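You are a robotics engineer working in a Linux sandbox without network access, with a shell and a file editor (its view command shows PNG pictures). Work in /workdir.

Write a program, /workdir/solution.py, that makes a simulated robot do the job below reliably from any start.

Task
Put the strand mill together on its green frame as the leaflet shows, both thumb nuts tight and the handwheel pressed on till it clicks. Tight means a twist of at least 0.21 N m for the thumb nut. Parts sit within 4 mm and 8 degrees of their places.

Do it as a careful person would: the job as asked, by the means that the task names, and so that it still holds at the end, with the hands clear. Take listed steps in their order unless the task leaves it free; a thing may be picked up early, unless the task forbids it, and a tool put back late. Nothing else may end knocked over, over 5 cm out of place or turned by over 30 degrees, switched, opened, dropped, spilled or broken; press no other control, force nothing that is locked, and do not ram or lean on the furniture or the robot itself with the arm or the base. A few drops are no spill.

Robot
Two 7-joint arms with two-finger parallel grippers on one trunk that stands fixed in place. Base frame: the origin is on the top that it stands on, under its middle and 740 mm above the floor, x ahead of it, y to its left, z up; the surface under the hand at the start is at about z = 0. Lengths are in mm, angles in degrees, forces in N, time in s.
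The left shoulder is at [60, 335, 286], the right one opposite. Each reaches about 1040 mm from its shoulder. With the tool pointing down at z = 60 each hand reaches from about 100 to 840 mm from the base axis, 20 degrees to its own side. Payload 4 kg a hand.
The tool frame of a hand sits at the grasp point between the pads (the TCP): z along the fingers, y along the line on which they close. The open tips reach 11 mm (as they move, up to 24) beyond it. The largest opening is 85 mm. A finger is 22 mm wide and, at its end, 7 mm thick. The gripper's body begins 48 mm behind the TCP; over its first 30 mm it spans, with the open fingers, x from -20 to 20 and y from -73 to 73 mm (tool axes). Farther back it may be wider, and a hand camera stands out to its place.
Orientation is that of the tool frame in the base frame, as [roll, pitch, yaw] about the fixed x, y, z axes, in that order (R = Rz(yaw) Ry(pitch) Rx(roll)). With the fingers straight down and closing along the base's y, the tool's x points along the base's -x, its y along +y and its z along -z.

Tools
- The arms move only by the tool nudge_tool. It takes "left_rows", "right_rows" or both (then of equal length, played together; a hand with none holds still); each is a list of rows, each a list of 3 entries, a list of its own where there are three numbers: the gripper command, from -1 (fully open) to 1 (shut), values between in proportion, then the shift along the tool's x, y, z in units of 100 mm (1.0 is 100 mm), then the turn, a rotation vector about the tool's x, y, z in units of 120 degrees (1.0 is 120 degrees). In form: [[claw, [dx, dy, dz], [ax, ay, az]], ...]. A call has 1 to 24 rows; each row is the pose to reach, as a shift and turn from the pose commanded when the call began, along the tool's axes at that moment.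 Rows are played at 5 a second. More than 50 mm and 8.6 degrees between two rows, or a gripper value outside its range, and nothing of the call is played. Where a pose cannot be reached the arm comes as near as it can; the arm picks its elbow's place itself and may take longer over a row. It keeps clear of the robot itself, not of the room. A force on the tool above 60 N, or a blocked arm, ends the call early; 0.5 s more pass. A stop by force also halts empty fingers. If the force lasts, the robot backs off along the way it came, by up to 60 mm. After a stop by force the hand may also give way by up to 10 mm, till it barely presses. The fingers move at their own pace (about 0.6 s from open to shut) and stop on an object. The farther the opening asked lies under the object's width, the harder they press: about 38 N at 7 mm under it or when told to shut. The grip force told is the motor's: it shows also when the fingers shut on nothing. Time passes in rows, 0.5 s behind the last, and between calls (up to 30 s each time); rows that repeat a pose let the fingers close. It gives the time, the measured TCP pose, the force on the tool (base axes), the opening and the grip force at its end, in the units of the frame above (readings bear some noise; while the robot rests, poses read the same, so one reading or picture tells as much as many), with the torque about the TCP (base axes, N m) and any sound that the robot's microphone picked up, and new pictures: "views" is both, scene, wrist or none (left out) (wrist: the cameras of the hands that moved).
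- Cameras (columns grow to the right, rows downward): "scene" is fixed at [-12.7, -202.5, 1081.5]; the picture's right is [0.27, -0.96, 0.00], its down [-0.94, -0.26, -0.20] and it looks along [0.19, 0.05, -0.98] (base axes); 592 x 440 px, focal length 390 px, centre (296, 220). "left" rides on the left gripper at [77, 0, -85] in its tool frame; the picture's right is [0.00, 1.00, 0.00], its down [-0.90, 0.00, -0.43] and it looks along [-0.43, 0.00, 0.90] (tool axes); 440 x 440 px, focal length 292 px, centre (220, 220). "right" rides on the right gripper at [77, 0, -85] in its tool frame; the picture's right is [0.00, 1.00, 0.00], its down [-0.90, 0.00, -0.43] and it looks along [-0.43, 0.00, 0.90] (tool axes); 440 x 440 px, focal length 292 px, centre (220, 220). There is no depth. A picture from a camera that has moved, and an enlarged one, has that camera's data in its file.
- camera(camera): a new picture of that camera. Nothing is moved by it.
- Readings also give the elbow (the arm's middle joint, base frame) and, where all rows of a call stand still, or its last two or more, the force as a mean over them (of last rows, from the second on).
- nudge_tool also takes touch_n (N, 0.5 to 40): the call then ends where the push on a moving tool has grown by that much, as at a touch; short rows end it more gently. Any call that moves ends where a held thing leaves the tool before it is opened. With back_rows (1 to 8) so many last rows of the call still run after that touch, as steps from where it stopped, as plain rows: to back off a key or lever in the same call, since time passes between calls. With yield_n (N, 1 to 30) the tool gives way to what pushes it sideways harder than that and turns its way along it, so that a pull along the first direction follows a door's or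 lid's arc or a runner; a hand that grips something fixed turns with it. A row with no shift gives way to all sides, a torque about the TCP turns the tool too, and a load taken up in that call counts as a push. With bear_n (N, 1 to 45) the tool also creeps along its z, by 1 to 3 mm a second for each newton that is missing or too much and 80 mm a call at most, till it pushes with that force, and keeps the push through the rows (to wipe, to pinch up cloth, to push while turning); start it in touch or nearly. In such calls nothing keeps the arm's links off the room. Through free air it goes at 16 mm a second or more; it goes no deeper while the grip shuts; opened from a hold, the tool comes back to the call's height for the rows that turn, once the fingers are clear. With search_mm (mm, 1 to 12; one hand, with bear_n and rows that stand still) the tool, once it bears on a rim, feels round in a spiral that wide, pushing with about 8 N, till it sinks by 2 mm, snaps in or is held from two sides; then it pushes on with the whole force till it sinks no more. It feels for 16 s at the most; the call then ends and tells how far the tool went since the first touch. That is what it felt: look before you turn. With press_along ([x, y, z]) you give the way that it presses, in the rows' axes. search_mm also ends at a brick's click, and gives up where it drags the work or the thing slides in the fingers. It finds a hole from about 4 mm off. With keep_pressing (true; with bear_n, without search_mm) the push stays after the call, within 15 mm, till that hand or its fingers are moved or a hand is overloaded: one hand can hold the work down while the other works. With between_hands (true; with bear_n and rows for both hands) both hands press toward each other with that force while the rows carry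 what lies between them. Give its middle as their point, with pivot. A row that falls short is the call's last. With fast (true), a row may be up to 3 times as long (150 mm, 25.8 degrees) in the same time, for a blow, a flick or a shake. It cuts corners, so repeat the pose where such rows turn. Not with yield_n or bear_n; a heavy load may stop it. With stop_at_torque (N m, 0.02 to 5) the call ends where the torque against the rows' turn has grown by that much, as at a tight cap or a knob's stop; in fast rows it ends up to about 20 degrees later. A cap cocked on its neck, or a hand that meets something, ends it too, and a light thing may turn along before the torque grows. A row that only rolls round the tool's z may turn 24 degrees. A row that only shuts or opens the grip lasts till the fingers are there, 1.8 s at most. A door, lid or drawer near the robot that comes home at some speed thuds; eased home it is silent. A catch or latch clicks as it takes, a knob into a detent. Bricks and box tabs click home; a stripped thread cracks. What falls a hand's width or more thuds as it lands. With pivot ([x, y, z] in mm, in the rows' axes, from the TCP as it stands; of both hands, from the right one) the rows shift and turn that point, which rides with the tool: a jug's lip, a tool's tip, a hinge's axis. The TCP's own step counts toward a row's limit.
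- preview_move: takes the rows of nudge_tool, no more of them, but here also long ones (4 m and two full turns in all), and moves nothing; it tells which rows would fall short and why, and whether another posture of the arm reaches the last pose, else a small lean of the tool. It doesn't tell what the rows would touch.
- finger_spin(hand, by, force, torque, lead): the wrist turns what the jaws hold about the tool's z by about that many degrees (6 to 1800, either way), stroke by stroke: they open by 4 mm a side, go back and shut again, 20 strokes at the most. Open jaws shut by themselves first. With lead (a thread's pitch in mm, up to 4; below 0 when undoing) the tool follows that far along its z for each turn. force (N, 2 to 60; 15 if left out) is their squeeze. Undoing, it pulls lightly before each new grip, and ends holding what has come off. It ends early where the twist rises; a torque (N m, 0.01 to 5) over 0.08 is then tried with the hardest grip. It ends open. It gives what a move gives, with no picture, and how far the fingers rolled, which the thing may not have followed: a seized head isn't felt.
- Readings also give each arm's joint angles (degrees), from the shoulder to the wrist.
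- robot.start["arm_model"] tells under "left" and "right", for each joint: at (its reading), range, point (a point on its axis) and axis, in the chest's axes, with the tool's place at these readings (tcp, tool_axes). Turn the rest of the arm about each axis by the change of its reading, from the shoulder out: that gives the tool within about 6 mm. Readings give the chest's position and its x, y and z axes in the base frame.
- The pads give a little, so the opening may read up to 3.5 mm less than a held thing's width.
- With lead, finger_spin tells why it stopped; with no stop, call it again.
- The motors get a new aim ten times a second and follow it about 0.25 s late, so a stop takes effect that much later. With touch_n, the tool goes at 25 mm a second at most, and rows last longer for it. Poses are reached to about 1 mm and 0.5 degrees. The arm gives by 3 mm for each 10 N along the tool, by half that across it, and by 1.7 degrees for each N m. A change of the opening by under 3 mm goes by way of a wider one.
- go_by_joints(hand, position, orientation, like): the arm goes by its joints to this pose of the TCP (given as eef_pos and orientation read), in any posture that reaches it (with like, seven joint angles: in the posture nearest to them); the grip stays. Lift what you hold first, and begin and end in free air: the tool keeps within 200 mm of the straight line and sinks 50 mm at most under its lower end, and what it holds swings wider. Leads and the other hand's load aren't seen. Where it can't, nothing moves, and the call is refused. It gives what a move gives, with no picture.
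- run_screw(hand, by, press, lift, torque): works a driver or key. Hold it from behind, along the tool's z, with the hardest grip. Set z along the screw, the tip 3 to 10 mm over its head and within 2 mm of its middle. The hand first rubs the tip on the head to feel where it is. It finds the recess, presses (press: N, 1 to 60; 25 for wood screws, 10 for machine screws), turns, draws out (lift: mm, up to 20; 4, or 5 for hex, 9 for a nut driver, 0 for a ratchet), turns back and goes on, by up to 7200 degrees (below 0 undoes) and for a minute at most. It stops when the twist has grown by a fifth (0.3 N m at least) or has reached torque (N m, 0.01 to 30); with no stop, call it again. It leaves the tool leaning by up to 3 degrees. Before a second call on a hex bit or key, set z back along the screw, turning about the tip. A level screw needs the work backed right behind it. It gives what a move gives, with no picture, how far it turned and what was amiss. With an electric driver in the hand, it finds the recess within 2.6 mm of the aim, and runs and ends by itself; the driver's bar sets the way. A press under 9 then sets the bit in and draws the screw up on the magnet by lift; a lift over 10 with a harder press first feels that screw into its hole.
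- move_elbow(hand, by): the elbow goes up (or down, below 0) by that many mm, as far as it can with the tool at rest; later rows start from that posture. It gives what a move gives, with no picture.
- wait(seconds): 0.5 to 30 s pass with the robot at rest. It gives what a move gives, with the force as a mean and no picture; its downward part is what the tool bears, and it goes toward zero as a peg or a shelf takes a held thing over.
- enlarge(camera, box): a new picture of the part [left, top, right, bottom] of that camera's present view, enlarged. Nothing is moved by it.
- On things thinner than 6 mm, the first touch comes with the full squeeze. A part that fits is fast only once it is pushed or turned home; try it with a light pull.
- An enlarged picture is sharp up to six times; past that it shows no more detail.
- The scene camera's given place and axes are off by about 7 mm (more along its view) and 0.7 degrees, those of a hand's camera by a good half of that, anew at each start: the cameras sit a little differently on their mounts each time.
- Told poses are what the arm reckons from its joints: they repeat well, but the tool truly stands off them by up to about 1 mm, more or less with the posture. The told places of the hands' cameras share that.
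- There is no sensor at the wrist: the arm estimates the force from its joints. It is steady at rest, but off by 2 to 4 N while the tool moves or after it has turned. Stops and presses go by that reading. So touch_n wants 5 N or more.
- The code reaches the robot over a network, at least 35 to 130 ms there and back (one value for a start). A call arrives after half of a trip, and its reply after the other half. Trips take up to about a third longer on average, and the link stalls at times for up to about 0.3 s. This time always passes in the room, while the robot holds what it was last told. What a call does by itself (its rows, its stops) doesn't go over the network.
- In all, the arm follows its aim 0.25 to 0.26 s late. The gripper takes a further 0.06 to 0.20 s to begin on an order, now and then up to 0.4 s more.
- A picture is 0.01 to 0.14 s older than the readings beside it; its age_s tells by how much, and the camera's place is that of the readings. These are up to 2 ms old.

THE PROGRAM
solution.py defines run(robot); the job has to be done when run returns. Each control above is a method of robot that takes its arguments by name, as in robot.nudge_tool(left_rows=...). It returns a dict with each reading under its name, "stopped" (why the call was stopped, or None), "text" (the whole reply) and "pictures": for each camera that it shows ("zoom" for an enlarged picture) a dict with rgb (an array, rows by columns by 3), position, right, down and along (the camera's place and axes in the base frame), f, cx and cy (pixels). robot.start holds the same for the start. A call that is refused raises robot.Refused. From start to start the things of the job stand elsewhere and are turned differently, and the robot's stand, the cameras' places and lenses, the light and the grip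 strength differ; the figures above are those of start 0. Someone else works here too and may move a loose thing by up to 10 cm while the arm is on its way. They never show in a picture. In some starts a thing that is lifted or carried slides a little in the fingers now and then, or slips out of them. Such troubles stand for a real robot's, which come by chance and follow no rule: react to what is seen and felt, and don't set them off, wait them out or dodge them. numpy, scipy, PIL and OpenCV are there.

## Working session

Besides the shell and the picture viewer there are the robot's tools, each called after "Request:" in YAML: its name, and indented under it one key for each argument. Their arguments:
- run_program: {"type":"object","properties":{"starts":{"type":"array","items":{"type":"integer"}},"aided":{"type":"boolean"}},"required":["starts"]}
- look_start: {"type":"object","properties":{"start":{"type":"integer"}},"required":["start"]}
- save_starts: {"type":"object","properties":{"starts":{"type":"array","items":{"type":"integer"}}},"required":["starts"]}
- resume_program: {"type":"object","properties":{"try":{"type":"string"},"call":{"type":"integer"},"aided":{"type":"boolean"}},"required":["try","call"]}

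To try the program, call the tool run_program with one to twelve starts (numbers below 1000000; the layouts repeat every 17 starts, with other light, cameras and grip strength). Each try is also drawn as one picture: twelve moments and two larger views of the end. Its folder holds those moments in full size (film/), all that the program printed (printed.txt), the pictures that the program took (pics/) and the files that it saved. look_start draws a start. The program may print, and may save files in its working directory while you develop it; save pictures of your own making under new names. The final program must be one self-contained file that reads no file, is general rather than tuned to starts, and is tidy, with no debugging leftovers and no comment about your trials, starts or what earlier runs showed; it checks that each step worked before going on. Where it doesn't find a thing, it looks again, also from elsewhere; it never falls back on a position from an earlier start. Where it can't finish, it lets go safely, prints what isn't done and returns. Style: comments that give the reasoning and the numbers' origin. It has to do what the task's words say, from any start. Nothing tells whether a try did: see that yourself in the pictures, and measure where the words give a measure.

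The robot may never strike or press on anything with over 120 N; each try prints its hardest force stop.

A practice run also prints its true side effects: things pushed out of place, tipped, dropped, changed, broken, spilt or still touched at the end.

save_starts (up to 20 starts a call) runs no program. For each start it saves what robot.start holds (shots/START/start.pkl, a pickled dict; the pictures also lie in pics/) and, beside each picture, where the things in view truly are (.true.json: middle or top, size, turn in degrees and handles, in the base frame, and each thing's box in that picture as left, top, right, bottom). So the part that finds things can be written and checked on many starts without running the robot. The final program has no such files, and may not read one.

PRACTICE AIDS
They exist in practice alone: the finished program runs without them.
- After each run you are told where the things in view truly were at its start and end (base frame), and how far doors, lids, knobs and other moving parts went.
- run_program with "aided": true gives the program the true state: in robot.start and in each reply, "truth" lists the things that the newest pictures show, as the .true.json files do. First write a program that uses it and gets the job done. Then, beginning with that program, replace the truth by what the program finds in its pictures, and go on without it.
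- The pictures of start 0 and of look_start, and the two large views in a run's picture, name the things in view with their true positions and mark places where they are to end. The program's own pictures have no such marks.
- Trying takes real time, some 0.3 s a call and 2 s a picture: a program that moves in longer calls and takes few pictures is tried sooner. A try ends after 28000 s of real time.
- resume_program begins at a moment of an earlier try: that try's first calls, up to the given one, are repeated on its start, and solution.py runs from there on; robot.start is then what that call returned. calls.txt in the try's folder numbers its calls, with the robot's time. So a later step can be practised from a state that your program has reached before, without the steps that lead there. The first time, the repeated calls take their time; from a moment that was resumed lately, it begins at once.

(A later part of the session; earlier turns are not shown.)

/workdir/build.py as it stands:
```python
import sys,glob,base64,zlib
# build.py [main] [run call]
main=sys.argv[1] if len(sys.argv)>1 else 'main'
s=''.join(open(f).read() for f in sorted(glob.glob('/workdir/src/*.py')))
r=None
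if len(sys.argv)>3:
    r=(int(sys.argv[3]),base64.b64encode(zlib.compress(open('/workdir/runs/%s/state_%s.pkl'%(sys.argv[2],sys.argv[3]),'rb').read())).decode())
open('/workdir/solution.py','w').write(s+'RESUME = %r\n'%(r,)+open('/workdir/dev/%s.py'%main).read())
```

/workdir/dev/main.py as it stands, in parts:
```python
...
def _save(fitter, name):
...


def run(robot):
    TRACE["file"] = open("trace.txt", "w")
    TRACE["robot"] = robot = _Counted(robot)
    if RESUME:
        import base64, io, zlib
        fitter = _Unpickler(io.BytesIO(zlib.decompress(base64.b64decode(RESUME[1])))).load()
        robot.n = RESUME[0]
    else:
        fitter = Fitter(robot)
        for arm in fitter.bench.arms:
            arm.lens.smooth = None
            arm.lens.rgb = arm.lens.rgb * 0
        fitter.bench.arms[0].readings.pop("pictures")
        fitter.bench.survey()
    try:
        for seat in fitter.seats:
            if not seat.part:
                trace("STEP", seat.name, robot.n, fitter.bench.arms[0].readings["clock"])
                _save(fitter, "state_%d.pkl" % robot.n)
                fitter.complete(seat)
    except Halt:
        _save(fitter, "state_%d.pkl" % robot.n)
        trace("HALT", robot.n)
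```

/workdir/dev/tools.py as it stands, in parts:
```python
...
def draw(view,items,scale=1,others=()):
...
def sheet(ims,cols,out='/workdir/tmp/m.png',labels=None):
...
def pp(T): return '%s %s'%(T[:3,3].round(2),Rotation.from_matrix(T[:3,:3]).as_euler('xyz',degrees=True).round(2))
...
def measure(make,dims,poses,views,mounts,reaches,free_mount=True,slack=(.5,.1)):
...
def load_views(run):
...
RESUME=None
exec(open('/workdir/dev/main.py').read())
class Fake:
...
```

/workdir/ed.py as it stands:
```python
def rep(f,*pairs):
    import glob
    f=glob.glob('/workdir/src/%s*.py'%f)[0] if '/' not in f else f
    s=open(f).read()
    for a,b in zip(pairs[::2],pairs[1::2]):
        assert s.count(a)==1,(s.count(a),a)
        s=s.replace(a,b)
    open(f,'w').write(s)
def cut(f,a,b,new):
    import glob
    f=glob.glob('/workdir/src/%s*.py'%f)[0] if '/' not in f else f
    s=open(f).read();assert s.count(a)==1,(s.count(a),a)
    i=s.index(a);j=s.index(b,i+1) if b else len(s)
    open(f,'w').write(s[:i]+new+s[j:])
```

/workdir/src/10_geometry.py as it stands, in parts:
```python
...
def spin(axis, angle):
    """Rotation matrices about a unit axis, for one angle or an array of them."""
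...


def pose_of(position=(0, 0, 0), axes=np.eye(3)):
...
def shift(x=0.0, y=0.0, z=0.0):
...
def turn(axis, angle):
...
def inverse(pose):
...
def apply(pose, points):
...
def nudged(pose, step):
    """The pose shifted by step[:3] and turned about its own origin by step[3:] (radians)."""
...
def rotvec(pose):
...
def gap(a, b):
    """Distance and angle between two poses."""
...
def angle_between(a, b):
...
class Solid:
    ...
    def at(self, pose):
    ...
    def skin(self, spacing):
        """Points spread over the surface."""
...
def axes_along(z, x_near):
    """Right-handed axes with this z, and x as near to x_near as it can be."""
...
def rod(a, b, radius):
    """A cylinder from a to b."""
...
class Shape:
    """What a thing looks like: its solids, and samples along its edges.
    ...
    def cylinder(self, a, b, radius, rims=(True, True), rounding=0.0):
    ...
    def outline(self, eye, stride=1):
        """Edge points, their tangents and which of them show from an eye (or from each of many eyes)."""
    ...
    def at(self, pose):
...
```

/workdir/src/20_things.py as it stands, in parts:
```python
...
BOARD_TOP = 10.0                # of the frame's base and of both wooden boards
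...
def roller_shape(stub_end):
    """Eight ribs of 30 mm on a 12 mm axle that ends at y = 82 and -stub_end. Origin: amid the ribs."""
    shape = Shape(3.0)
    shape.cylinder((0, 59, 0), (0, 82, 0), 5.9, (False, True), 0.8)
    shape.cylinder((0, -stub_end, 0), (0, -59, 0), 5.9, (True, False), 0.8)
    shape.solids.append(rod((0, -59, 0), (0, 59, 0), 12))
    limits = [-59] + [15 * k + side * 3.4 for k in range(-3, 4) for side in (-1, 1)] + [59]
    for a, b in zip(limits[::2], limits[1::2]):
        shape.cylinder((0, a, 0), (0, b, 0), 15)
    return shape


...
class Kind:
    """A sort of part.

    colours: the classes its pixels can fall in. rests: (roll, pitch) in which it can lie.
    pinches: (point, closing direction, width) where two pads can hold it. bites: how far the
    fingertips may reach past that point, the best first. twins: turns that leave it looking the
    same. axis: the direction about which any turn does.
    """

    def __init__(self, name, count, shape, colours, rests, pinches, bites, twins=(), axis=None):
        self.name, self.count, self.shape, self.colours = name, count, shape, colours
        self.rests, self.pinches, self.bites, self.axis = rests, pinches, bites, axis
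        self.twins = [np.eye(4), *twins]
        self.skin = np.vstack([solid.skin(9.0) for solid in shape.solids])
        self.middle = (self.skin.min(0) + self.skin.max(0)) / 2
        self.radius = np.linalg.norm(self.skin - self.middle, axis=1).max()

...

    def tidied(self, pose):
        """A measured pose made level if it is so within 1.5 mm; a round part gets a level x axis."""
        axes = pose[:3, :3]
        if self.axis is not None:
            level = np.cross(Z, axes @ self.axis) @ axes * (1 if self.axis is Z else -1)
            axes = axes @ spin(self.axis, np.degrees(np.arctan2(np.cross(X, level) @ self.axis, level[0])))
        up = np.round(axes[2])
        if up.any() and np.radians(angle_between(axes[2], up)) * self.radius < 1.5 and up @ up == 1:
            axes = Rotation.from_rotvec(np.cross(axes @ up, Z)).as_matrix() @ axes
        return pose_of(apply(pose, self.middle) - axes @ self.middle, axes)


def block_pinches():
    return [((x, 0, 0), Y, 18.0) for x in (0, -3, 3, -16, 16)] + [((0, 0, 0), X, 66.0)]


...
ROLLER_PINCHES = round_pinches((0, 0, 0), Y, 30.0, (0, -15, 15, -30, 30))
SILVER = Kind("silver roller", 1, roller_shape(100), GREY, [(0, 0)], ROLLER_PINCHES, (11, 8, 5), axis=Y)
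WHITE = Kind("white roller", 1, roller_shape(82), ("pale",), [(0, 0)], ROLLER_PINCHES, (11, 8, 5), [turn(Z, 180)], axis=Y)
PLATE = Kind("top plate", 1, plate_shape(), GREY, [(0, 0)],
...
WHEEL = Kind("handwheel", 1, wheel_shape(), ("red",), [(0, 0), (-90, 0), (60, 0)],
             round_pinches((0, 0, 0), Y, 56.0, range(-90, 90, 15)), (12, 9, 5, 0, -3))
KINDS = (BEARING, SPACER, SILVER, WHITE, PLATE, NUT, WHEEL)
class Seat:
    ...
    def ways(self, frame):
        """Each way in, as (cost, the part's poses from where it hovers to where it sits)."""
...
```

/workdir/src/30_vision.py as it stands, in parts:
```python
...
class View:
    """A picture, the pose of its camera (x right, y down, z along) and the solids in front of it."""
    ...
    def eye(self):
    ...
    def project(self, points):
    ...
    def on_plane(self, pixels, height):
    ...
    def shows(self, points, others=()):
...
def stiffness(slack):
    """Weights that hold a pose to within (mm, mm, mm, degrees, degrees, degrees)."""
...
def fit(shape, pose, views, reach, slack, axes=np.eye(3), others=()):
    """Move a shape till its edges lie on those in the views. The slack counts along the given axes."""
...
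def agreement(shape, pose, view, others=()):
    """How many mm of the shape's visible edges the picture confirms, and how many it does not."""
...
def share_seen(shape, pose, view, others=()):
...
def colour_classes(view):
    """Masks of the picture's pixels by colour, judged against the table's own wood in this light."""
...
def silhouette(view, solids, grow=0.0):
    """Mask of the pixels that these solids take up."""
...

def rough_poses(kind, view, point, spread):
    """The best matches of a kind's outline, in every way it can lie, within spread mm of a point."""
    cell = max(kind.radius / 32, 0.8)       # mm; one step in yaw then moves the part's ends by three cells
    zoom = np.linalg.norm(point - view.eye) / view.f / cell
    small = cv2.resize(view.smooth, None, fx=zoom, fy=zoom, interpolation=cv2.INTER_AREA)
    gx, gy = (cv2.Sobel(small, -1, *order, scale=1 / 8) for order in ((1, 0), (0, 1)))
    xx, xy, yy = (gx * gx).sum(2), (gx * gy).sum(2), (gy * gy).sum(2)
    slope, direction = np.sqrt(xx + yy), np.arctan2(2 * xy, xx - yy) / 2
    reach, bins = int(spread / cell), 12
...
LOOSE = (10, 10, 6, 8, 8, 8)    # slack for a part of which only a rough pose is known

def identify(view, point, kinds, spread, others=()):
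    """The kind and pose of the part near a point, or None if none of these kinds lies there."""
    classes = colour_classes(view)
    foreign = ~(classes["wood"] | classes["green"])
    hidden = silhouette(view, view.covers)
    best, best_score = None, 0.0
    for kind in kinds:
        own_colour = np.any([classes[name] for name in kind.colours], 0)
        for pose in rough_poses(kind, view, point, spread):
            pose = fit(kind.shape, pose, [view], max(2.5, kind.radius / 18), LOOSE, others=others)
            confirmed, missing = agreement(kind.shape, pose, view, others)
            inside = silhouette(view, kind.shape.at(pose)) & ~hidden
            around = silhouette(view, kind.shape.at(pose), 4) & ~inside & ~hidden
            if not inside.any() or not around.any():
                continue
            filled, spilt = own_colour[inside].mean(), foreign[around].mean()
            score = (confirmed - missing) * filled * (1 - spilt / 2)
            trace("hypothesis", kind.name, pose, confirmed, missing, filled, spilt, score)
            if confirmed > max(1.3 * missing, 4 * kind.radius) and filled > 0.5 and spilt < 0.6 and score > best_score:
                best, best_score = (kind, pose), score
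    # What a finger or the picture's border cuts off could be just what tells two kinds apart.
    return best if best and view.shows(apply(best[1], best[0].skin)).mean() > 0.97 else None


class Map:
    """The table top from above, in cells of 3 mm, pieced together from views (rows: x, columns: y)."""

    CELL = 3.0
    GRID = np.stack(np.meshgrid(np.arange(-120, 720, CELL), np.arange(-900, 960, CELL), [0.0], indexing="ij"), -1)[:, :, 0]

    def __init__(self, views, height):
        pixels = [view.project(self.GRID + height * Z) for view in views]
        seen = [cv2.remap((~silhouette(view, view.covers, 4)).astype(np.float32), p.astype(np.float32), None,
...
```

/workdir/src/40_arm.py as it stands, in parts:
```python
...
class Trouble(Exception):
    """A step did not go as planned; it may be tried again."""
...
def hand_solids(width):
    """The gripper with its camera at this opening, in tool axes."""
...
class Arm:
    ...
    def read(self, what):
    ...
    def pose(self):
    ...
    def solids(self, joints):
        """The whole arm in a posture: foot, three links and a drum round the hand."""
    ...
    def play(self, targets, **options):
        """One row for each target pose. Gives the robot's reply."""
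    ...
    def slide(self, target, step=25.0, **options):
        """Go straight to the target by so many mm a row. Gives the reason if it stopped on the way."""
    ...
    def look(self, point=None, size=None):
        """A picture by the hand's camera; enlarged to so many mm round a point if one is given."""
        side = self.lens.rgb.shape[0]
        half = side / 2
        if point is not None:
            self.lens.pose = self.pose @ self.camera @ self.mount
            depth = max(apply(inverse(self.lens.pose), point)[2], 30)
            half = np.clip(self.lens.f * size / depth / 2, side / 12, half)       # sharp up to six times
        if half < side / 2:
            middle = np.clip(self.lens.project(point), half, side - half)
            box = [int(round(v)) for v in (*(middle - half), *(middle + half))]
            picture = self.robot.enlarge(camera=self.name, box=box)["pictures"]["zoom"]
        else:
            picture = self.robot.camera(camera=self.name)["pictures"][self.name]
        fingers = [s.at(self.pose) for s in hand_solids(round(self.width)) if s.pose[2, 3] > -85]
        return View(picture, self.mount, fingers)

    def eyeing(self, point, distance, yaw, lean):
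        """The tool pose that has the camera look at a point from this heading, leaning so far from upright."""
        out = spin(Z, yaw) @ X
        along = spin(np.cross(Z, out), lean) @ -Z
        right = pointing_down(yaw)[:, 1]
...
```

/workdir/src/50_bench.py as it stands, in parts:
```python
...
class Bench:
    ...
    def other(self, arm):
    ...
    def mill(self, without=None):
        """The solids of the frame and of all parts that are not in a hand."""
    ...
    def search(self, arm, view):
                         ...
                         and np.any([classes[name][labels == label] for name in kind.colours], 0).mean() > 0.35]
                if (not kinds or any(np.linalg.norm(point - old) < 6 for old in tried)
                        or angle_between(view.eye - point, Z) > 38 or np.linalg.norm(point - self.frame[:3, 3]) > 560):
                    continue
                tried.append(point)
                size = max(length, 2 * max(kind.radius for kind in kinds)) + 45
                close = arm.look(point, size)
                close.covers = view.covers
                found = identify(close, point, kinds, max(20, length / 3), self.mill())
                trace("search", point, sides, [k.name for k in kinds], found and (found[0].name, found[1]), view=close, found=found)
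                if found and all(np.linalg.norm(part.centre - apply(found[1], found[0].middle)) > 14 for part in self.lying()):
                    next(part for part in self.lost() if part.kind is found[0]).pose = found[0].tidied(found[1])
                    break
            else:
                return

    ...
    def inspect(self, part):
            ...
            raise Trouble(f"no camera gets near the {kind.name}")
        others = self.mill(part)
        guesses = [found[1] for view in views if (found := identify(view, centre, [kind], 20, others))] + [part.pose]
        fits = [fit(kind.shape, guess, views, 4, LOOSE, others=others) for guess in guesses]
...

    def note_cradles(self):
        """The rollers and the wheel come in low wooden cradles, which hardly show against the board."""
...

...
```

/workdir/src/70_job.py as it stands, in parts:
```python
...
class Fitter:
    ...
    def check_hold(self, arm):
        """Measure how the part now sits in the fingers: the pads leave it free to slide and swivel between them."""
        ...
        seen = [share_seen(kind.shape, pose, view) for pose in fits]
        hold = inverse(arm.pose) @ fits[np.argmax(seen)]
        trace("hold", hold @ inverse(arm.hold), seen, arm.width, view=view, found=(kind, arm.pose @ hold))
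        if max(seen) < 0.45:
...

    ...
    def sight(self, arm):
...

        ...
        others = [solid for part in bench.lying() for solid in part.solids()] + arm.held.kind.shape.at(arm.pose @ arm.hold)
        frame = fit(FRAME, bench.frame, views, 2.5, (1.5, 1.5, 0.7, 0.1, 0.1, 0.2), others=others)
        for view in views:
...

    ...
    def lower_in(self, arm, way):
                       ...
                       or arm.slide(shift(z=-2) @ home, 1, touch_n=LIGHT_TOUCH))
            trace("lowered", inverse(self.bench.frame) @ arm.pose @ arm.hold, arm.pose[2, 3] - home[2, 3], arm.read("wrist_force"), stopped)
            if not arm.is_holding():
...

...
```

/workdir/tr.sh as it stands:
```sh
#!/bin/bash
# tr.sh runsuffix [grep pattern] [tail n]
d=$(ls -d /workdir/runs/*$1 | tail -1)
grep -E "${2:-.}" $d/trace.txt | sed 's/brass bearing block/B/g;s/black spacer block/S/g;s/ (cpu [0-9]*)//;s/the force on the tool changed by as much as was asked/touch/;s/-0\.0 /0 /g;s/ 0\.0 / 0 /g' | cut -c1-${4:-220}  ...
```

```bash
cd /workdir && cat > tmp/a.py <<'EOF'
exec(open('/workdir/dev/tools.py').read())
H=[]
def trace(what,*v,**k):
    if what=='hypothesis': H.append(v)
ims=[]
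cases=[]
for r in ('006_start9','006_start10','006_start13'):
    for p in pickle.load(open('runs/%s/log.pkl'%r,'rb'))['log']:
        if 'truth' not in p or 'silver' not in p['name']: continue
        cases.append((View(p,covers=[s.at(p['tool']) for s in hand_solids(85) if s.pose[2,3]>-85]),np.array(p['truth']['centre'])))
V=load_views('009_start4')
cases+=[(V[n]['view'],V[n]['values'][0]) for n in (10,19,33)]
for v,c in cases:
        H.clear();r=identify(v,c,[SILVER],35)
        print(c,r is not None);[print('  ',pp(h[1]),np.array(h[2:])) for h in H]
        ims.append(draw(v,[(SILVER.shape,max(H,key=lambda h:h[-1])[1])])[::1,::1])
sheet([cv2.resize(i,(330,330),interpolation=cv2.INTER_AREA) for i in ims],4)
EOF
python3 tmp/a.py
```

```text
[ 230. -280.   32.] False
   [ 220.15 -243.29   18.1 ] [ -0.1    0.74 -93.11] [220.68 523.63   0.24   0.32 -61.92]
   [ 226.78 -267.72   14.89] [ 1.06  0.32 86.91] [179.49 540.69   0.27   0.26 -84.08]
[ 137. -154.   32.] False
   [ 125.75 -146.64   18.85] [-2.22 -0.16 79.21] [151.71 346.77   0.25   0.31 -41.95]
   [ 143.4  -175.83   19.87] [  3.8   -0.18 -90.94] [226.61 611.34   0.29   0.23 -98.2 ]
[ 137. -154.   32.] False
   [ 129.9  -143.89   32.14] [ 0.11 -0.13  5.55] [370.61 335.62   0.63   0.22  19.52]
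   [ 129.81 -159.55   26.91] [   2.21    0.27 -175.46] [273.46 432.96   0.62   0.25 -85.95]
[ 192. -298.   32.] False
   [ 186.47 -273.88   17.35] [  0.08  -0.14 -86.74] [153.14 612.61   0.22   0.28 -88.55]
   [ 188.12 -273.81   13.61] [-0.36  0.23 93.49] [ 144.28  614.09    0.25    0.25 -103.74]
[ 184.34 -226.61   10.  ] False
   [ 183.49 -215.5    25.75] [ -3.95  -0.28 177.23] [335.17 383.81   0.71   0.09 -33.23]
   [ 177.22 -221.65   19.81] [ 1.52  0.02 85.06] [187.57 453.36   0.31   0.35 -68.68]
[ 192.82 -203.27   10.  ] False
   [ 186.14 -192.9    13.48] [-3.15  0.23 85.69] [204.82 629.53   0.25   0.27 -91.6 ]
   [ 194.42 -200.54   14.84] [  4.5   -0.17 -87.01] [245.58 573.49   0.28   0.27 -80.55]
[ 188.32 -180.62   10.  ] False
   [ 188.23 -217.3    20.98] [   2.66   -0.43 -177.81] [ 248.26  465.04    0.79    0.08 -165.04]
   [ 187.04 -194.56   13.57] [-0.92  0.64 -0.09] [ 269.19  469.26    0.82    0.12 -153.22]
```

View /workdir/tmp/m.png

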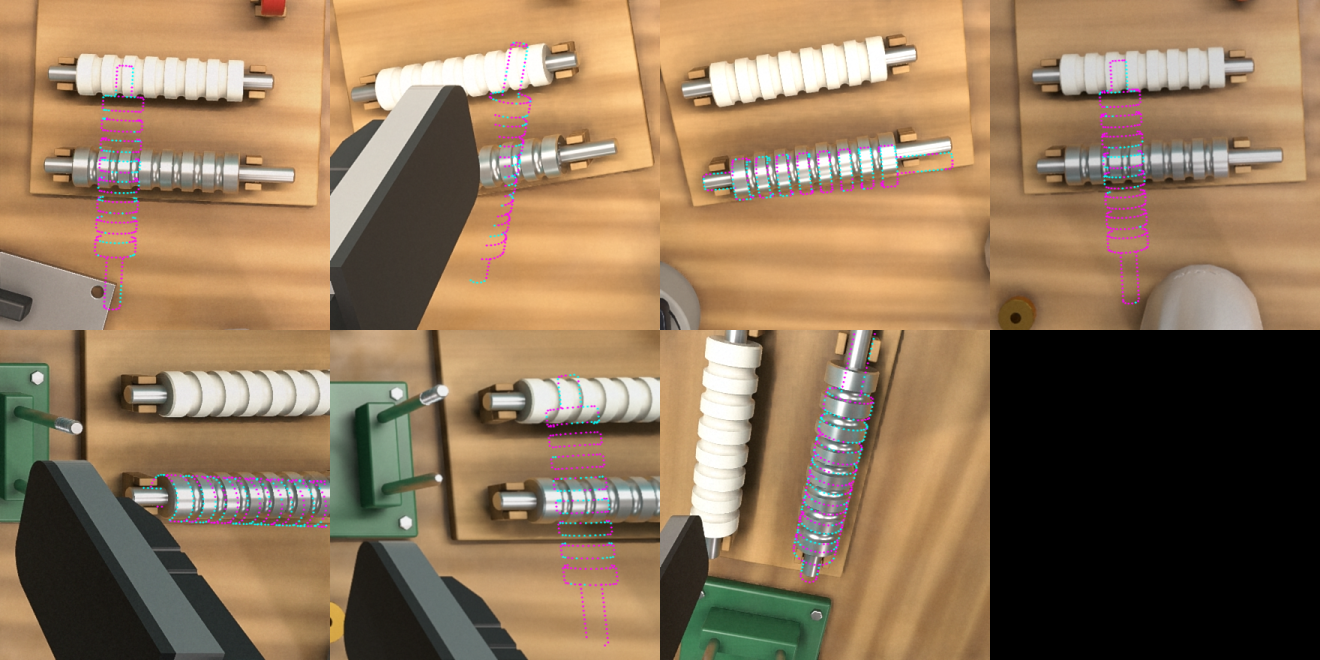

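```bash
cd /workdir && python3 - <<'EOF'
from ed import *
cut('30','def rough_poses','LOOSE =','''def rough_poses(kind, view, own_colour, point, floor, spread):
    """The best matches of a kind, in every way it can lie on a floor of that height, within spread mm of a point."""
    cell = np.clip(kind.radius / 32, 0.8, 1.4)      # mm; fine enough for a roller's ribs
    zoom = np.linalg.norm(point - view.eye) / view.f / cell
    small, own_colour = (cv2.resize(image.astype(np.float32), None, fx=zoom, fy=zoom, interpolation=cv2.INTER_AREA)
                         for image in (view.smooth, own_colour))
    gx, gy = (cv2.Sobel(small, -1, *order, scale=1 / 8) for order in ((1, 0), (0, 1)))
    xx, xy, yy = (gx * gx).sum(2), (gx * gy).sum(2), (gy * gy).sum(2)
    slope, direction = np.sqrt(xx + yy), np.arctan2(2 * xy, xx - yy) / 2
    reach, bins = int(spread / cell), 12
    # One layer for each direction of edge and one for colour. A plain surface, or another colour, counts against.
    layers = [cv2.GaussianBlur(slope / (slope + 10) * np.cos(direction - k * np.pi / bins) ** 6, (0, 0), 0.7)
              for k in range(bins)] + [0.25 * own_colour]
    layers = np.pad(np.array(layers, np.float32), ((0, 0), (reach, reach), (reach, reach))) - 0.15
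    windows = np.lib.stride_tricks.sliding_window_view(layers, (2 * reach + 1,) * 2, (1, 2))
    stride = max(1, round(2.2 * cell / kind.shape.spacing))
    body = kind.skin[::1 + len(kind.skin) // 40] - kind.middle

    def tally(layer, pixels, weights):
        u, v = np.clip(np.round((pixels + 0.5) * zoom - 0.5).astype(int), 0, np.array(small.shape[1::-1]) - 1).T
        return np.tensordot(weights.astype(np.float32), windows[layer, v, u], 1)

    found = []
    for roll, lean in kind.rests:
        rest = spin(Y, lean) @ spin(X, roll)
        height = floor - ((kind.skin - kind.middle) @ rest[2]).min()
        centre = view.on_plane(view.project(point), height)
        upright_round = kind.axis is not None and abs(rest[2] @ kind.axis) > 0.99
        # One step in yaw moves the part's ends by three cells.
        axes = spin(Z, np.arange(0, 1 if upright_round else 360, np.degrees(3 * cell / kind.radius))) @ rest
        points, tangents, shown = kind.shape.outline((view.eye - centre) @ axes + kind.middle, stride)
        best = []
        for turned, own, seen in zip(axes, points, shown):
            own = (own[seen] - kind.middle) @ turned.T + centre
            pixels = view.project(own)
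            way = view.project(own + tangents[seen] @ turned.T) - pixels
            lengths = np.linalg.norm(way, axis=1)
            score = (tally(np.round(np.arctan2(way[:, 0], -way[:, 1]) / np.pi * bins).astype(int) % bins, pixels, lengths)
                     + tally(bins, view.project(body @ turned.T + centre), np.full(len(body), lengths.sum() / len(body))))
            offset = (np.array(np.unravel_index(score.argmax(), score.shape))[::-1] - reach) / zoom
            place = view.on_plane(view.project(centre) + offset, height)
            best.append((score.max(), pose_of(place - turned @ kind.middle, turned)))
        best.sort(key=lambda match: -match[0])
        # The runner-up that points another way is kept too: ends and sides are easily mixed up.
        found += best[:1] + [match for match in best if gap(match[1], best[0][1])[1] > 60][:1]
    return [pose for _, pose in sorted(found, key=lambda match: -match[0])[:10]]


''')
rep('30','def identify(view, point, kinds, spread, others=()):','def identify(view, point, floor, kinds, spread, others=()):',
'rough_poses(kind, view, point, spread):','rough_poses(kind, view, own_colour, point, floor, spread):',
'max(2.5, kind.radius / 18), LOOSE','2.5, LOOSE')
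rep('50','identify(close, point, kinds,','identify(close, point, 0.8 * BOARD_TOP, kinds,',
'identify(view, centre, [kind], 20, others)','identify(view, centre, floor, [kind], 20, others)',
'''        others = self.mill(part)
        guesses''','''        others, floor = self.mill(part), apply(part.pose, kind.skin)[:, 2].min()
        guesses''')
EOF
sed -i 's/identify(v,c,\[SILVER\],35)/identify(v,c,8,[SILVER],35)/' tmp/a.py; time python3 tmp/a.py
cat > tmp/b.py <<'EOF'
exec(open('/workdir/dev/tools.py').read())
def make(g=3.4,r=15,e=59,ar=5.9,p=15,end=82,stub=100):
    shape = Shape(3.0)
    shape.cylinder((0, e, 0), (0, end, 0), ar, (False, True), 0.8)
    shape.cylinder((0, -stub, 0), (0, -e, 0), ar, (True, False), 0.8)
    shape.solids.append(rod((0, -e, 0), (0, e, 0), 12))
    limits = [-e] + [p * k + side * g for k in range(-3, 4) for side in (-1, 1)] + [e]
    for a, b in zip(limits[::2], limits[1::2]):
        shape.cylinder((0, a, 0), (0, b, 0), r)
    return shape
V=load_views('008_start4')
vs=[V[n]['view'] for n in (20,21,22,23)]
for v in vs: v.told=v.pose
pose=V[23]['found'][1]
d,ps,m,sl=measure(make,dict(g=3.4,r=15,e=59,ar=5.9,p=15,end=82,stub=100),[pose],[(v,'right' if i<2 else 'left',0) for i,v in enumerate(vs)],dict(left=np.eye(4),right=np.eye(4)),[2.5,2,1.5,1,1,.8,.8,.6,.6])
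print(pp(m['left']),pp(m['right']))
sheet([draw(v,[(make(**d),ps[0])],2)[150:750,100:760] for v in (vs[1],vs[3])],2)
EOF
python3 tmp/b.py
```

```text
[ 230. -280.   32.] True
   [ 225.82 -273.7    33.77] [ 0.92  0.17 -1.59] [562.57 158.94   0.75   0.   303.9 ]
   [ 224.56 -273.64   34.09] [ -1.32  -0.98 179.46] [500.7  224.74   0.71   0.04 191.33]
[ 137. -154.   32.] False
   [ 136.24 -138.24   26.86] [0.27 0.44 4.98] [205.76 151.36   0.72   0.02  38.94]
   [ 138.36 -137.33   26.57] [  -1.8    -0.39 -176.54] [189.27 141.25   0.75   0.23  31.88]
[ 137. -154.   32.] True
   [ 136.52 -142.81   35.18] [1.48 0.98 9.95] [551.44 154.07   0.75   0.   298.98]
   [ 134.87 -142.95   35.  ] [  -2.23   -1.29 -169.07] [499.42 204.73   0.71   0.04 205.74]
[ 192. -298.   32.] True
   [ 191.3  -292.28   24.49] [ 2.04 -1.16  5.38] [524.86 195.59   0.75   0.06 238.23]
   [ 192.63 -292.46   25.37] [  -0.96    0.25 -175.25] [521.67 198.62   0.72   0.04 229.46]
[ 184.34 -226.61   10.  ] False
   [ 187.78 -218.19   27.41] [   0.84   -0.2  -179.02] [605.17  62.01   0.74   0.01 401.7 ]
   [ 188.05 -201.64   29.45] [-0.52  0.11  0.77] [592.19 119.69   0.71   0.01 333.36]
[ 192.82 -203.27   10.  ] False
   [ 189.62 -196.42   27.35] [   0.28    1.58 -178.95] [406.19 362.17   0.56   0.    24.72]
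   [ 189.45 -173.5    27.67] [-0.48  0.63  0.76] [504.81 325.99   0.5    0.02  88.71]
[ 188.32 -180.62   10.  ] False
   [ 187.87 -214.5    24.9 ] [   2.95    2.25 -178.5 ] [302.15 410.55   0.79   0.04 -83.4 ]
   [ 189.52 -214.61   25.34] [-3.31  4.53 -0.18] [301.72 388.06   0.8    0.07 -66.63]
res [0.1  0.09 0.09 0.09]
{'g': 3.52, 'r': 15.11, 'e': 59.14, 'ar': 5.92, 'p': 15.13, 'end': 82.01, 'stub': 100.39}
[ 189.17 -214.04   30.73] [-0.41  9.18  1.05]
[-1.35  1.78  1.84] [ 0.41  0.24 -0.37] [-1.72  4.52  0.22] [ 0.61  0.19 -0.37]
real	0m3.896s
user	0m5.074s
sys	0m0.371s
```

View /workdir/tmp/m.png

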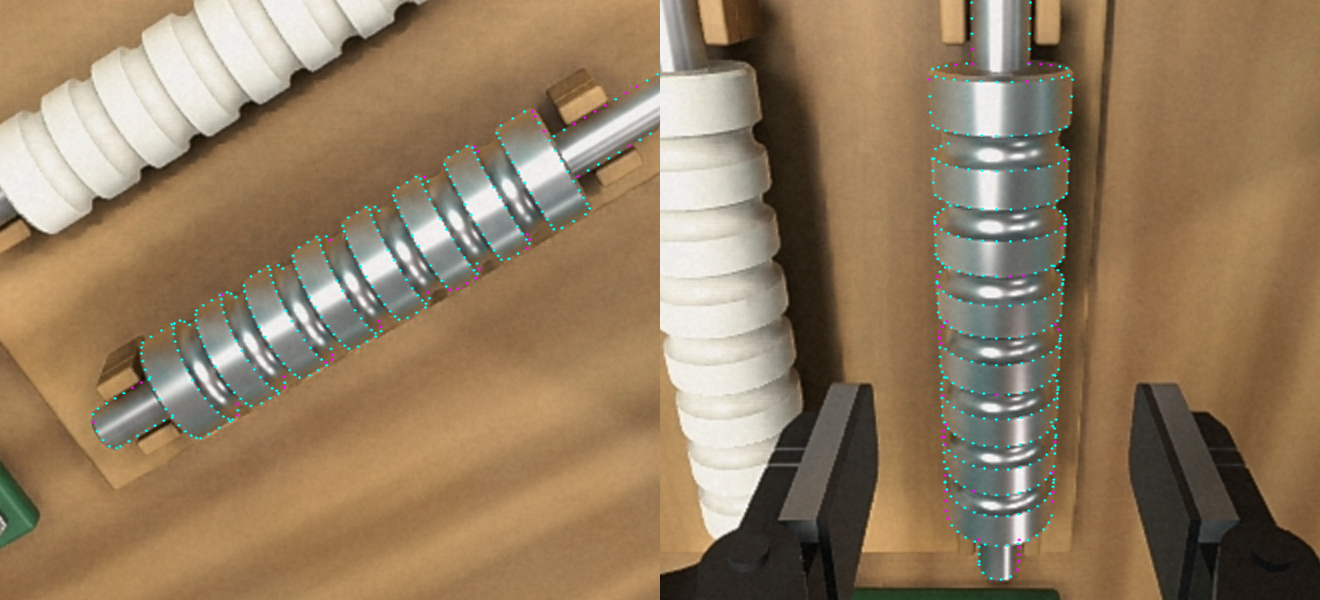

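```bash
cd /workdir && python3 - <<'EOF'
from ed import *
rep('20','[-59] + [15 * k + side * 3.4 for k in range(-3, 4) for side in (-1, 1)] + [59]','[-58.7] + [15 * k + side * 3.5 for k in range(-3, 4) for side in (-1, 1)] + [58.7]',
'''same. axis: the direction about which any turn does.
''','''same. axis: the direction about which any turn does. sure: the share of its edges that a picture
    has to confirm; round, shiny surfaces mirror the table and so lose some of their outline.
''','bites, twins=(), axis=None):','bites, twins=(), axis=None, sure=0.83):',
'self.rests, self.pinches, self.bites, self.axis = rests, pinches, bites, axis','self.rests, self.pinches, self.bites, self.axis, self.sure = rests, pinches, bites, axis, sure',
'ROLLER_PINCHES, (11, 8, 5), axis=Y)','ROLLER_PINCHES, (11, 8, 5), axis=Y, sure=0.62)',
'ROLLER_PINCHES, (11, 8, 5), [turn(Z, 180)], axis=Y)','ROLLER_PINCHES, (11, 8, 5),\n             [turn(Z, 180)], axis=Y, sure=0.62)',
'(12, 9, 5, 0, -3))','(12, 9, 5, 0, -3), sure=0.72)')
cut('30','def identify','class Map','''def identify(view, point, floor, kinds, spread, others=()):
    """The kind and pose of the part near a point, or None if none of these kinds lies there."""
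    classes = colour_classes(view)
    foreign = ~(classes["wood"] | classes["green"])
    colours = {kind: np.any([classes[name] for name in kind.colours], 0) for kind in kinds}
    hidden = silhouette(view, view.covers)

    def judged(kind, pose):
        """(score, whether it is good enough, kind, pose)"""
        confirmed, missing = agreement(kind.shape, pose, view, others)
        inside = silhouette(view, kind.shape.at(pose)) & ~hidden
        around = silhouette(view, kind.shape.at(pose), 4) & ~inside & ~hidden
        filled, spilt = colours[kind][inside].sum() / max(inside.sum(), 1), foreign[around].sum() / max(around.sum(), 1)
        score = (confirmed - missing) * filled * (1 - spilt / 2)
        trace("hypothesis", kind.name, pose, confirmed, missing, filled, spilt, score)
        return score, confirmed > max(kind.sure * (confirmed + missing), 4 * kind.radius) and filled > 0.4, kind, pose

    matches = [judged(kind, fit(kind.shape, pose, [view], 2.5, LOOSE, others=others))
               for kind in kinds for pose in rough_poses(kind, view, colours[kind], point, floor, spread)]
    _, _, kind, pose = max(matches, key=lambda match: match[0])
    # Turned end for end or upside down on the spot, it differs only in what tells the two ways apart.
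    flips = [pose] + [pose @ turn(axis, 180) for axis in (X, Z)]
    _, good, kind, pose = max((judged(kind, flip) for flip in flips), key=lambda match: match[0])
    # What a finger or the picture's border cuts off could be just that.
    return (kind, pose) if good and view.shows(apply(pose, kind.skin)).mean() > 0.97 else None


def triangulate(kind, poses, views):
    """One pose from those found in several views; each is trusted across its line of sight, but little along it."""
    first, normal, pull = poses[0] @ pose_of(kind.middle), np.zeros((6, 6)), np.zeros(6)
    for pose, view in zip(poses, views):
        pose = kind.nearest_twin(pose, poses[0]) @ pose_of(kind.middle)
        basis = np.kron(np.eye(2), axes_along(pose[:3, 3] - view.eye, X))
        weight = basis @ stiffness((0.7, 0.7, 2.0, 1.5, 1.5, 0.4)) @ basis.T
        normal += weight
        pull += weight @ np.r_[pose[:3, 3] - first[:3, 3], np.radians(rotvec(pose @ inverse(first)))]
    return nudged(first, np.linalg.solve(normal, pull)) @ pose_of(-kind.middle)


''')
cut('20','    def tidied','def block_pinches','''    def rolled(self, pose, x_near):
        """A round part turned about its axis, so that its x comes as near to this direction as it can."""
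        if self.axis is None:
            return pose
        x_near = x_near @ pose[:3, :3]
        return pose @ turn(self.axis, np.degrees(np.arctan2(np.cross(X, x_near) @ self.axis, x_near[0])))

    def nearest_twin(self, pose, other):
        """Of all poses in which it looks just as in this one, the one most like the other."""
        return min((self.rolled(pose @ twin, other[:3, 0]) for twin in self.twins), key=lambda twin: gap(twin, other)[1])

    def tidied(self, pose):
        """A measured pose made level if it is so within 1.5 mm; a round part gets a level x axis."""
        axes = pose[:3, :3]
        if self.axis is not None:
            axes = self.rolled(pose, np.cross(axes @ self.axis, Z))[:3, :3]
        up = np.round(axes[2])
        if up @ up == 1 and np.radians(angle_between(axes[2], up)) * self.radius < 1.5:
            axes = Rotation.from_rotvec(np.cross(axes @ up, Z)).as_matrix() @ axes
        return pose_of(apply(pose, self.middle) - axes @ self.middle, axes)


''')
cut('50','        guesses = [found[1]','    def note_cradles','''        finds = [(identify(view, centre, floor, [kind], 20, others), view) for view in views]
        for found, view in finds:
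            trace("inspect", kind.name, part.pose, found and found[1], view=view, found=found, others=others)
        finds = [(found[1], view) for found, view in finds if found]
        if not finds:
            part.pose = None
            raise Trouble(f"the {kind.name} no longer lies where it did")
        if gap(kind.nearest_twin(finds[-1][0], finds[0][0]), finds[0][0])[1] > 15:
            finds = [max(finds, key=lambda find: share_seen(kind.shape, *find, others))]
        part.pose = kind.tidied(triangulate(kind, *zip(*finds)))
        trace("inspected", part.pose)

''')
rep('40','''            picture = self.robot.enlarge(camera=self.name, box=box)["pictures"]["zoom"]
        else:
            picture = self.robot.camera(camera=self.name)["pictures"][self.name]
        fingers = [s.at(self.pose) for s in hand_solids(round(self.width)) if s.pose[2, 3] > -85]
        return View(picture, self.mount, fingers)
''','''            picture = self.robot.enlarge(camera=self.name, box=box)["pictures"]["zoom"]
        else:
            picture = self.robot.camera(camera=self.name)["pictures"][self.name]
        fingers = [s.at(self.pose) for s in hand_solids(round(self.width)) if s.pose[2, 3] > -85]
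        return View(picture, self.mount, fingers)

    def pose_in(self, view):
        """The tool's pose when a view was taken; the arm creeps on a little after a move's own readings."""
        return view.told @ inverse(self.camera)
''')
rep('70','''        hold = inverse(arm.pose) @ fits[np.argmax(seen)]
        trace("hold", hold @ inverse(arm.hold), seen, arm.width, view=view, found=(kind, arm.pose @ hold))''','''        hold = inverse(arm.pose_in(view)) @ fits[np.argmax(seen)]
        trace("hold", hold @ inverse(arm.hold), seen, arm.width, inverse(arm.aim) @ arm.pose_in(view), view=view, found=(kind, fits[np.argmax(seen)]))''',
'views, 2.5, (1.5, 1.5, 0.7, 0.1, 0.1, 0.2)','views, 4, (1.5, 1.5, 1.5, 0.2, 0.2, 0.3)',
', arm.read("wrist_force"), stopped)',', arm.read("wrist_force"), bool(stopped))')
EOF
python3 tmp/a.py | grep -v '^  '; python3 build.py
```

```text
[ 230. -280.   32.] True
[ 137. -154.   32.] False
[ 137. -154.   32.] True
[ 192. -298.   32.] True
[ 184.34 -226.61   10.  ] False
[ 192.82 -203.27   10.  ] False
[ 188.32 -180.62   10.  ] False
```

Request:
run_program:
  starts: [4]

```text
start 4: the program ran to its end; ended at 437 s after 212 calls; force stops 0; side effects: sm mid1 is still touched; picture: runs/010_start4/film.png
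truly, at the start (base frame, mm): brass bearing block middle [78.0, 99.0, 8.0], turned 166.0 degrees; black spacer block middle [-7.0, 213.0, 16.0], turned 83.0 degrees; brass bearing block middle [225.0, 321.0, 18.0], turned -89.0 degrees; brass bearing block middle [431.0, 277.0, 8.0], turned 174.0 degrees; black spacer block middle [230.0, 193.0, 26.0], turned -12.0 degrees; brass bearing block middle [325.0, 322.0, 18.0], turned -89.0 degrees; top plate middle [347.0, 27.0, 15.0], turned -89.0 degrees; silver grooved roller middle [190.0, -224.0, 32.0], turned 4.0 degrees; white grooved roller middle [257.0, -214.0, 32.0], turned -3.0 degrees; thumb nut middle [404.0, -170.0, 8.0], turned 118.0 degrees; thumb nut middle [109.0, -21.0, 8.0], turned -127.0 degrees; red handwheel middle [334.0, -302.0, 38.0], turned -179.0 degrees; mill leaflet middle [555.0, -89.0, 133.0], turned -93.0 degrees; block board middle [275.0, 251.0, 5.0], turned -89.0 degrees; roller board middle [265.0, -224.0, 17.0], turned -89.0 degrees
truly, at the end (base frame, mm): brass bearing block middle [219.0, 80.0, 42.0], turned 90.0 degrees; black spacer block middle [-7.0, 213.0, 16.0], turned 83.0 degrees; brass bearing block middle [225.0, 321.0, 18.0], turned -89.0 degrees; brass bearing block middle [220.0, -60.0, 42.0], turned -90.0 degrees; black spacer block middle [222.0, 79.0, 149.0], turned -90.0 degrees; brass bearing block middle [325.0, 322.0, 18.0], turned -89.0 degrees; top plate middle [347.0, 27.0, 15.0], turned -89.0 degrees; silver grooved roller middle [220.0, 1.0, 49.0], turned -180.0 degrees; white grooved roller middle [257.0, -214.0, 32.0], turned 179.0 degrees; thumb nut middle [109.0, -21.0, 8.0], turned -127.0 degrees; red handwheel middle [334.0, -302.0, 38.0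], turned -179.0 degrees; block board middle [275.0, 251.0, 5.0], turned -89.0 degrees; roller board middle [265.0, -224.0, 17.0], turned -89.0 degrees; mill leaflet middle [555.0, -89.0, 133.0], turned -93.0 degrees
done: left lower bearing block
done: right lower bearing block
done: silver roller
left spacer block: the black spacer block does not go down
```

```bash
cd /workdir && ./tr.sh start4 '^(STEP|inspected|plan|shut|hold|sight|lowered|confirm|TROUBLE|HALT|gone)' 200 150
```

```text
STEP left lower bearing block 70 172.50
inspected <77.5 97.5 7.4 | 0 0 75.7>
plan B [right <0 0 19.0 | 180.0 0 0.0> 18.00 36.00] 0.02 864
shut 18.00 18.00 <77.9 96.9 25.4 | 179.9 0.1 76.1> <78.1 96.9 25.8 | -179.9 0 75.9> [-0.70 0.20 0.50]
hold <0.0 -0.2 -0.7 | 0 -0.4 0.2> [0.98 0.97 0.97] 18.00 <-0.4 0.5 -0.3 | -0.2 0 -0.2> #24
hold <0.1 0 0.1 | 0 -0.1 -0.1> [0.92 0.97 0.93] 18.00 <0.5 1.2 0.4 | 0.1 0 -0.1> #25
sight <-0.4 -0.3 0.8 | 0.2 0 -0.0> 0.80 #26
sight <-0.4 -0.3 0.8 | 0.2 0 -0.0> 0.82 #27
lowered <-1.1 69.9 107.1 | 0 0.2 0.2> 64.55 [-0.60 0.30 0.00] True
hold <0.1 0 -0.7 | -0.1 0.4 -0.1> [0.86 0.91 0.91] 18.00 <0.9 1.4 0 | -0.1 0 -0.2> #28
sight <-0.3 -0.3 0.8 | 0.2 0 -0.0> 0.78 #29
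sight <-0.3 -0.3 0.8 | 0.2 0 -0.0> 0.84 #30
lowered <-0.4 69.7 126.7 | 0.1 0.2 0.1> 84.20 [-0.60 -0.60 0.80] True
hold <0.2 0.1 0.1 | 0.1 -0.8 -0.0> [0.89 0.91 0.90] 18.00 <1.0 0.9 -0.5 | 0 0.0 -0.0> #31
sight <-0.6 -0.1 0.6 | 0.2 0 0.0> 0.82 #32
sight <-0.6 -0.1 0.6 | 0.2 0 0.0> 0.82 #33
lowered <-1.2 70.0 42.0 | 0.2 0 0.0> -0.42 [-3.90 -1.50 0.70] False
confirm left lower bearing block <-0.1 -1.3 -1.0 | 0 0.3 -0.1> 1.00 #34
STEP right lower bearing block 112 244.20
inspected <430.7 276.3 6.4 | 0 0 -96.0>
plan B [left <0 0 21.0 | 180.0 0 180.0> 18.00 36.00] 0.68 864
shut 18.00 18.00 <431.6 277.0 27.4 | 180.0 0.4 84.0> <431.4 277.2 27.6 | -179.9 0.3 83.9> [0.40 0.20 0.20]
hold <0.6 0.2 -1.7 | 0 0.6 0.1> [1.00 1.00 1.00] 18.00 <0.2 -0.5 -0.4 | 0 0 -0.1> #39
hold <0.0 0.1 0.4 | 0 -0.7 -0.0> [0.99 0.99 0.98] 18.00 <0 0.2 -0.4 | 0.1 -0.2 -0.3> #40
sight <-1.4 1.3 -0.3 | -0.3 0.1 0.0> 0.88 #41
sight <-1.4 1.3 -0.3 | -0.3 0.1 0.0> 0.89 #42
lowered <-1.7 -68.6 41.7 | -0.1 -0.1 -0.1> 0.13 [-0.50 1.00 3.70] False
confirm right lower bearing block <-0.5 1.6 -2.7 | 0.1 -1.4 -0.0> 0.97 #43
STEP silver roller 141 317.40
inspected <188.9 -214.8 32.8 | 0 0 0.7>
plan silver roller [left <0.0 0 12.4 | 180.0 0 -90.0> 30.00 48.00] 0.02 510
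shut 29.60 30.00 <188.4 -215.3 45.4 | -179.8 0 -89.1> <188.5 -215.5 45.5 | -180.0 -0.1 -89.3> [0.00 1.40 0.80]
hold <0.7 0.3 -0.4 | 0 0 0.2> [0.84 0.84 0.84] 29.60 <-0.4 0.3 0.4 | 0.2 -0.2 -0.2> #48
hold <0.1 0 -0.1 | 0 0.3 -0.1> [0.90 0.91 0.90] 29.60 <-0.2 0.9 0.2 | 0.2 -0.2 -0.3> #49
sight <-1.5 -0.1 1.4 | 0 0.1 0.0> 0.99 #50
sight <-1.5 -0.1 1.4 | 0 0.1 0.0> 0.98 #51
lowered <-1.3 -0.5 50.3 | -0.3 -0.2 0.3> -0.09 [0.50 1.40 2.80] False
confirm silver roller <-1.5 0.3 0.5 | 0.5 0.2 0.2> 0.82 #52
STEP left spacer block 167 362.20
inspected <229.9 191.1 24.8 | 0 0 77.8>
plan S [right <0 0 26.0 | 180.0 0 0.0> 18.00 36.00] 2.68 864
shut 18.00 18.00 <229.9 191.3 50.8 | -179.9 0 77.9> <230.1 191.0 50.8 | -180.0 -0.1 77.8> [0.00 0.50 0.20]
hold <-0.2 -0.3 -0.2 | -0.4 -0.4 0.2> [0.92 0.92 0.92] 18.00 <0 1.2 0.1 | 0.1 0 -0.1> #57
hold <0.1 0.1 -0.1 | 0.2 0.1 -0.1> [0.97 0.98 0.98] 18.00 <0.6 1.2 0.5 | 0.2 0.1 0.0> #58
sight <-0.3 -0.3 1.1 | 0.2 0.1 0.0> 0.87 #59
sight <-0.3 -0.3 1.1 | 0.2 0.1 0.0> 0.93 #60
lowered <0.3 70.1 135.7 | 0.4 0.2 0.3> 69.90 [-1.50 0.20 1.10] True
hold <0.1 0 0 | 0.1 -0.2 -0.0> [0.98 0.98 0.98] 18.00 <0.1 1.6 0.8 | 0.3 0 -0.2> #61
sight <-0.4 -0.2 1.0 | 0.2 0 0.0> 0.88 #62
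sight <-0.4 -0.2 1.0 | 0.2 0 0.0> 0.88 #63
lowered <-1.1 70.0 115.6 | 0.2 0.2 0.2> 49.90 [-0.60 0.60 1.70] True
hold <0.1 0 0 | 0.1 -0.1 0.0> [0.98 0.98 0.98] 18.00 <0.4 1.4 -0.1 | 0.1 0 -0.1> #64
sight <-0.2 -0.2 1.3 | 0.1 0.1 -0.0> 0.79 #65
sight <-0.2 -0.2 1.3 | 0.1 0.1 -0.0> 0.92 #66
lowered <-1.0 69.9 115.6 | 0.5 0.3 0.3> 49.65 [-2.50 1.40 -2.50] True
hold <0.0 0 0 | 0 0 0.0> [0.99 0.99 0.99] 18.00 <0.6 1.7 0.2 | 0.2 0 -0.1> #67
sight <-0.2 -0.2 1.3 | 0.2 0.1 0.0> 0.86 #68
sight <-0.2 -0.2 1.3 | 0.2 0.1 0.0> 0.89 #69
lowered <0.2 69.7 135.5 | 0.4 0.5 0.2> 69.55 [-2.10 -0.40 3.50] True
TROUBLE the S does not go down
HALT 212
```

```bash
cd /workdir && cat > mkexp.py <<'EOF'
import sys,subprocess
# mkexp.py expfile run call : run() resumes the state and calls experiment(fitter, robot)
s=open('/workdir/dev/main.py').read()
s=s[:s.index('    try:\n        for seat')]+'    experiment(fitter, robot)\n    _save(fitter, "state_%d.pkl" % robot.n)\n    trace("END", robot.n)\n\n'+open(sys.argv[1]).read()
open('/workdir/dev/_exp.py','w').write(s)
subprocess.run(['python3','/workdir/build.py','_exp']+sys.argv[2:])
EOF
cat > tmp/e.py <<'EOF'
def experiment(F,robot):
    b=F.bench;arm=b.arms[1];seat=F.seats[3]
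    def where(): return (inverse(b.frame)@arm.pose@arm.hold)
    way=min((w for c,w in seat.ways(b.frame)),key=lambda w:gap(w[0],arm.pose@arm.hold)[1])
    over=way[0]@inverse(arm.hold)
    def rep(n): trace(n,(arm.aim[:3,3]-over[:3,3]),"err",arm.pose[:3,3]-arm.aim[:3,3],where(),arm.read("wrist_force"))
    rep("start")
    for d in [(0,0,0),(0,0,-3),(0,0,-6),(0,0,-9),(0.5,0,-9),(1,0,-9),(1.5,0,-9),(1,0,-9),(.5,0,-9),(0,0,-9),(0,-.5,-9),(0,-1,-9),(0,-1.5,-9),(0,-1.5,-3),(0,-1.5,-9)]:
        arm.slide(shift(*d)@over,2);rep("mv")
    for d in [(1.5,-1.3),(-2.5,0.2),(0,-3)]:
        arm.slide(shift(*d,0)@over,10)
        arm.slide(shift(*d,-16)@over,2,touch_n=7);rep("touch")
        for k in range(3):
            r=arm.play([arm.aim]*2,bear_n=10,search_mm=3);rep("search");trace("text",r["clock"],[l for l in r["text"].split("\n") if not l.startswith(("left","right","chest","clock"))])
            if where()[2,3]<70: break
        arm.slide(shift(z=over[2,3]-arm.aim[2,3])@arm.aim,8);rep("up");F.check_hold(arm)
EOF
python3 mkexp.py tmp/e.py 010_start4 212
```

```text
(no output)
```

Request:
resume_program:
  try: "010_start4"
  call: 212

```text
start 4: the program ran to its end; ended at 508 s after 30 calls; force stops 0; side effects: sm mid1 is still touched; picture: runs/011_start4/film.png
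truly, at the start (base frame, mm): brass bearing block middle [78.0, 99.0, 8.0], turned 166.0 degrees; black spacer block middle [-7.0, 213.0, 16.0], turned 83.0 degrees; brass bearing block middle [225.0, 321.0, 18.0], turned -89.0 degrees; brass bearing block middle [431.0, 277.0, 8.0], turned 174.0 degrees; black spacer block middle [230.0, 193.0, 26.0], turned -12.0 degrees; brass bearing block middle [325.0, 322.0, 18.0], turned -89.0 degrees; top plate middle [347.0, 27.0, 15.0], turned -89.0 degrees; silver grooved roller middle [190.0, -224.0, 32.0], turned 4.0 degrees; white grooved roller middle [257.0, -214.0, 32.0], turned -3.0 degrees; thumb nut middle [404.0, -170.0, 8.0], turned 118.0 degrees; thumb nut middle [109.0, -21.0, 8.0], turned -127.0 degrees; red handwheel middle [334.0, -302.0, 38.0], turned -179.0 degrees; mill leaflet middle [555.0, -89.0, 133.0], turned -93.0 degrees; block board middle [275.0, 251.0, 5.0], turned -89.0 degrees; roller board middle [265.0, -224.0, 17.0], turned -89.0 degrees
truly, at the end (base frame, mm): brass bearing block middle [220.0, 80.0, 42.0], turned 90.0 degrees; black spacer block middle [-7.0, 213.0, 16.0], turned 83.0 degrees; brass bearing block middle [225.0, 321.0, 18.0], turned -89.0 degrees; brass bearing block middle [220.0, -60.0, 42.0], turned -90.0 degrees; black spacer block middle [220.0, 80.0, 148.0], turned -90.0 degrees; brass bearing block middle [325.0, 322.0, 18.0], turned -89.0 degrees; top plate middle [347.0, 27.0, 15.0], turned -89.0 degrees; silver grooved roller middle [220.0, 1.0, 49.0], turned -180.0 degrees; white grooved roller middle [257.0, -214.0, 32.0], turned 179.0 degrees; thumb nut middle [109.0, -21.0, 8.0], turned -127.0 degrees; red handwheel middle [334.0, -302.0, 38.0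], turned -179.0 degrees; block board middle [275.0, 251.0, 5.0], turned -89.0 degrees; roller board middle [265.0, -224.0, 17.0], turned -89.0 degrees; mill leaflet middle [555.0, -89.0, 133.0], turned -93.0 degrees
```

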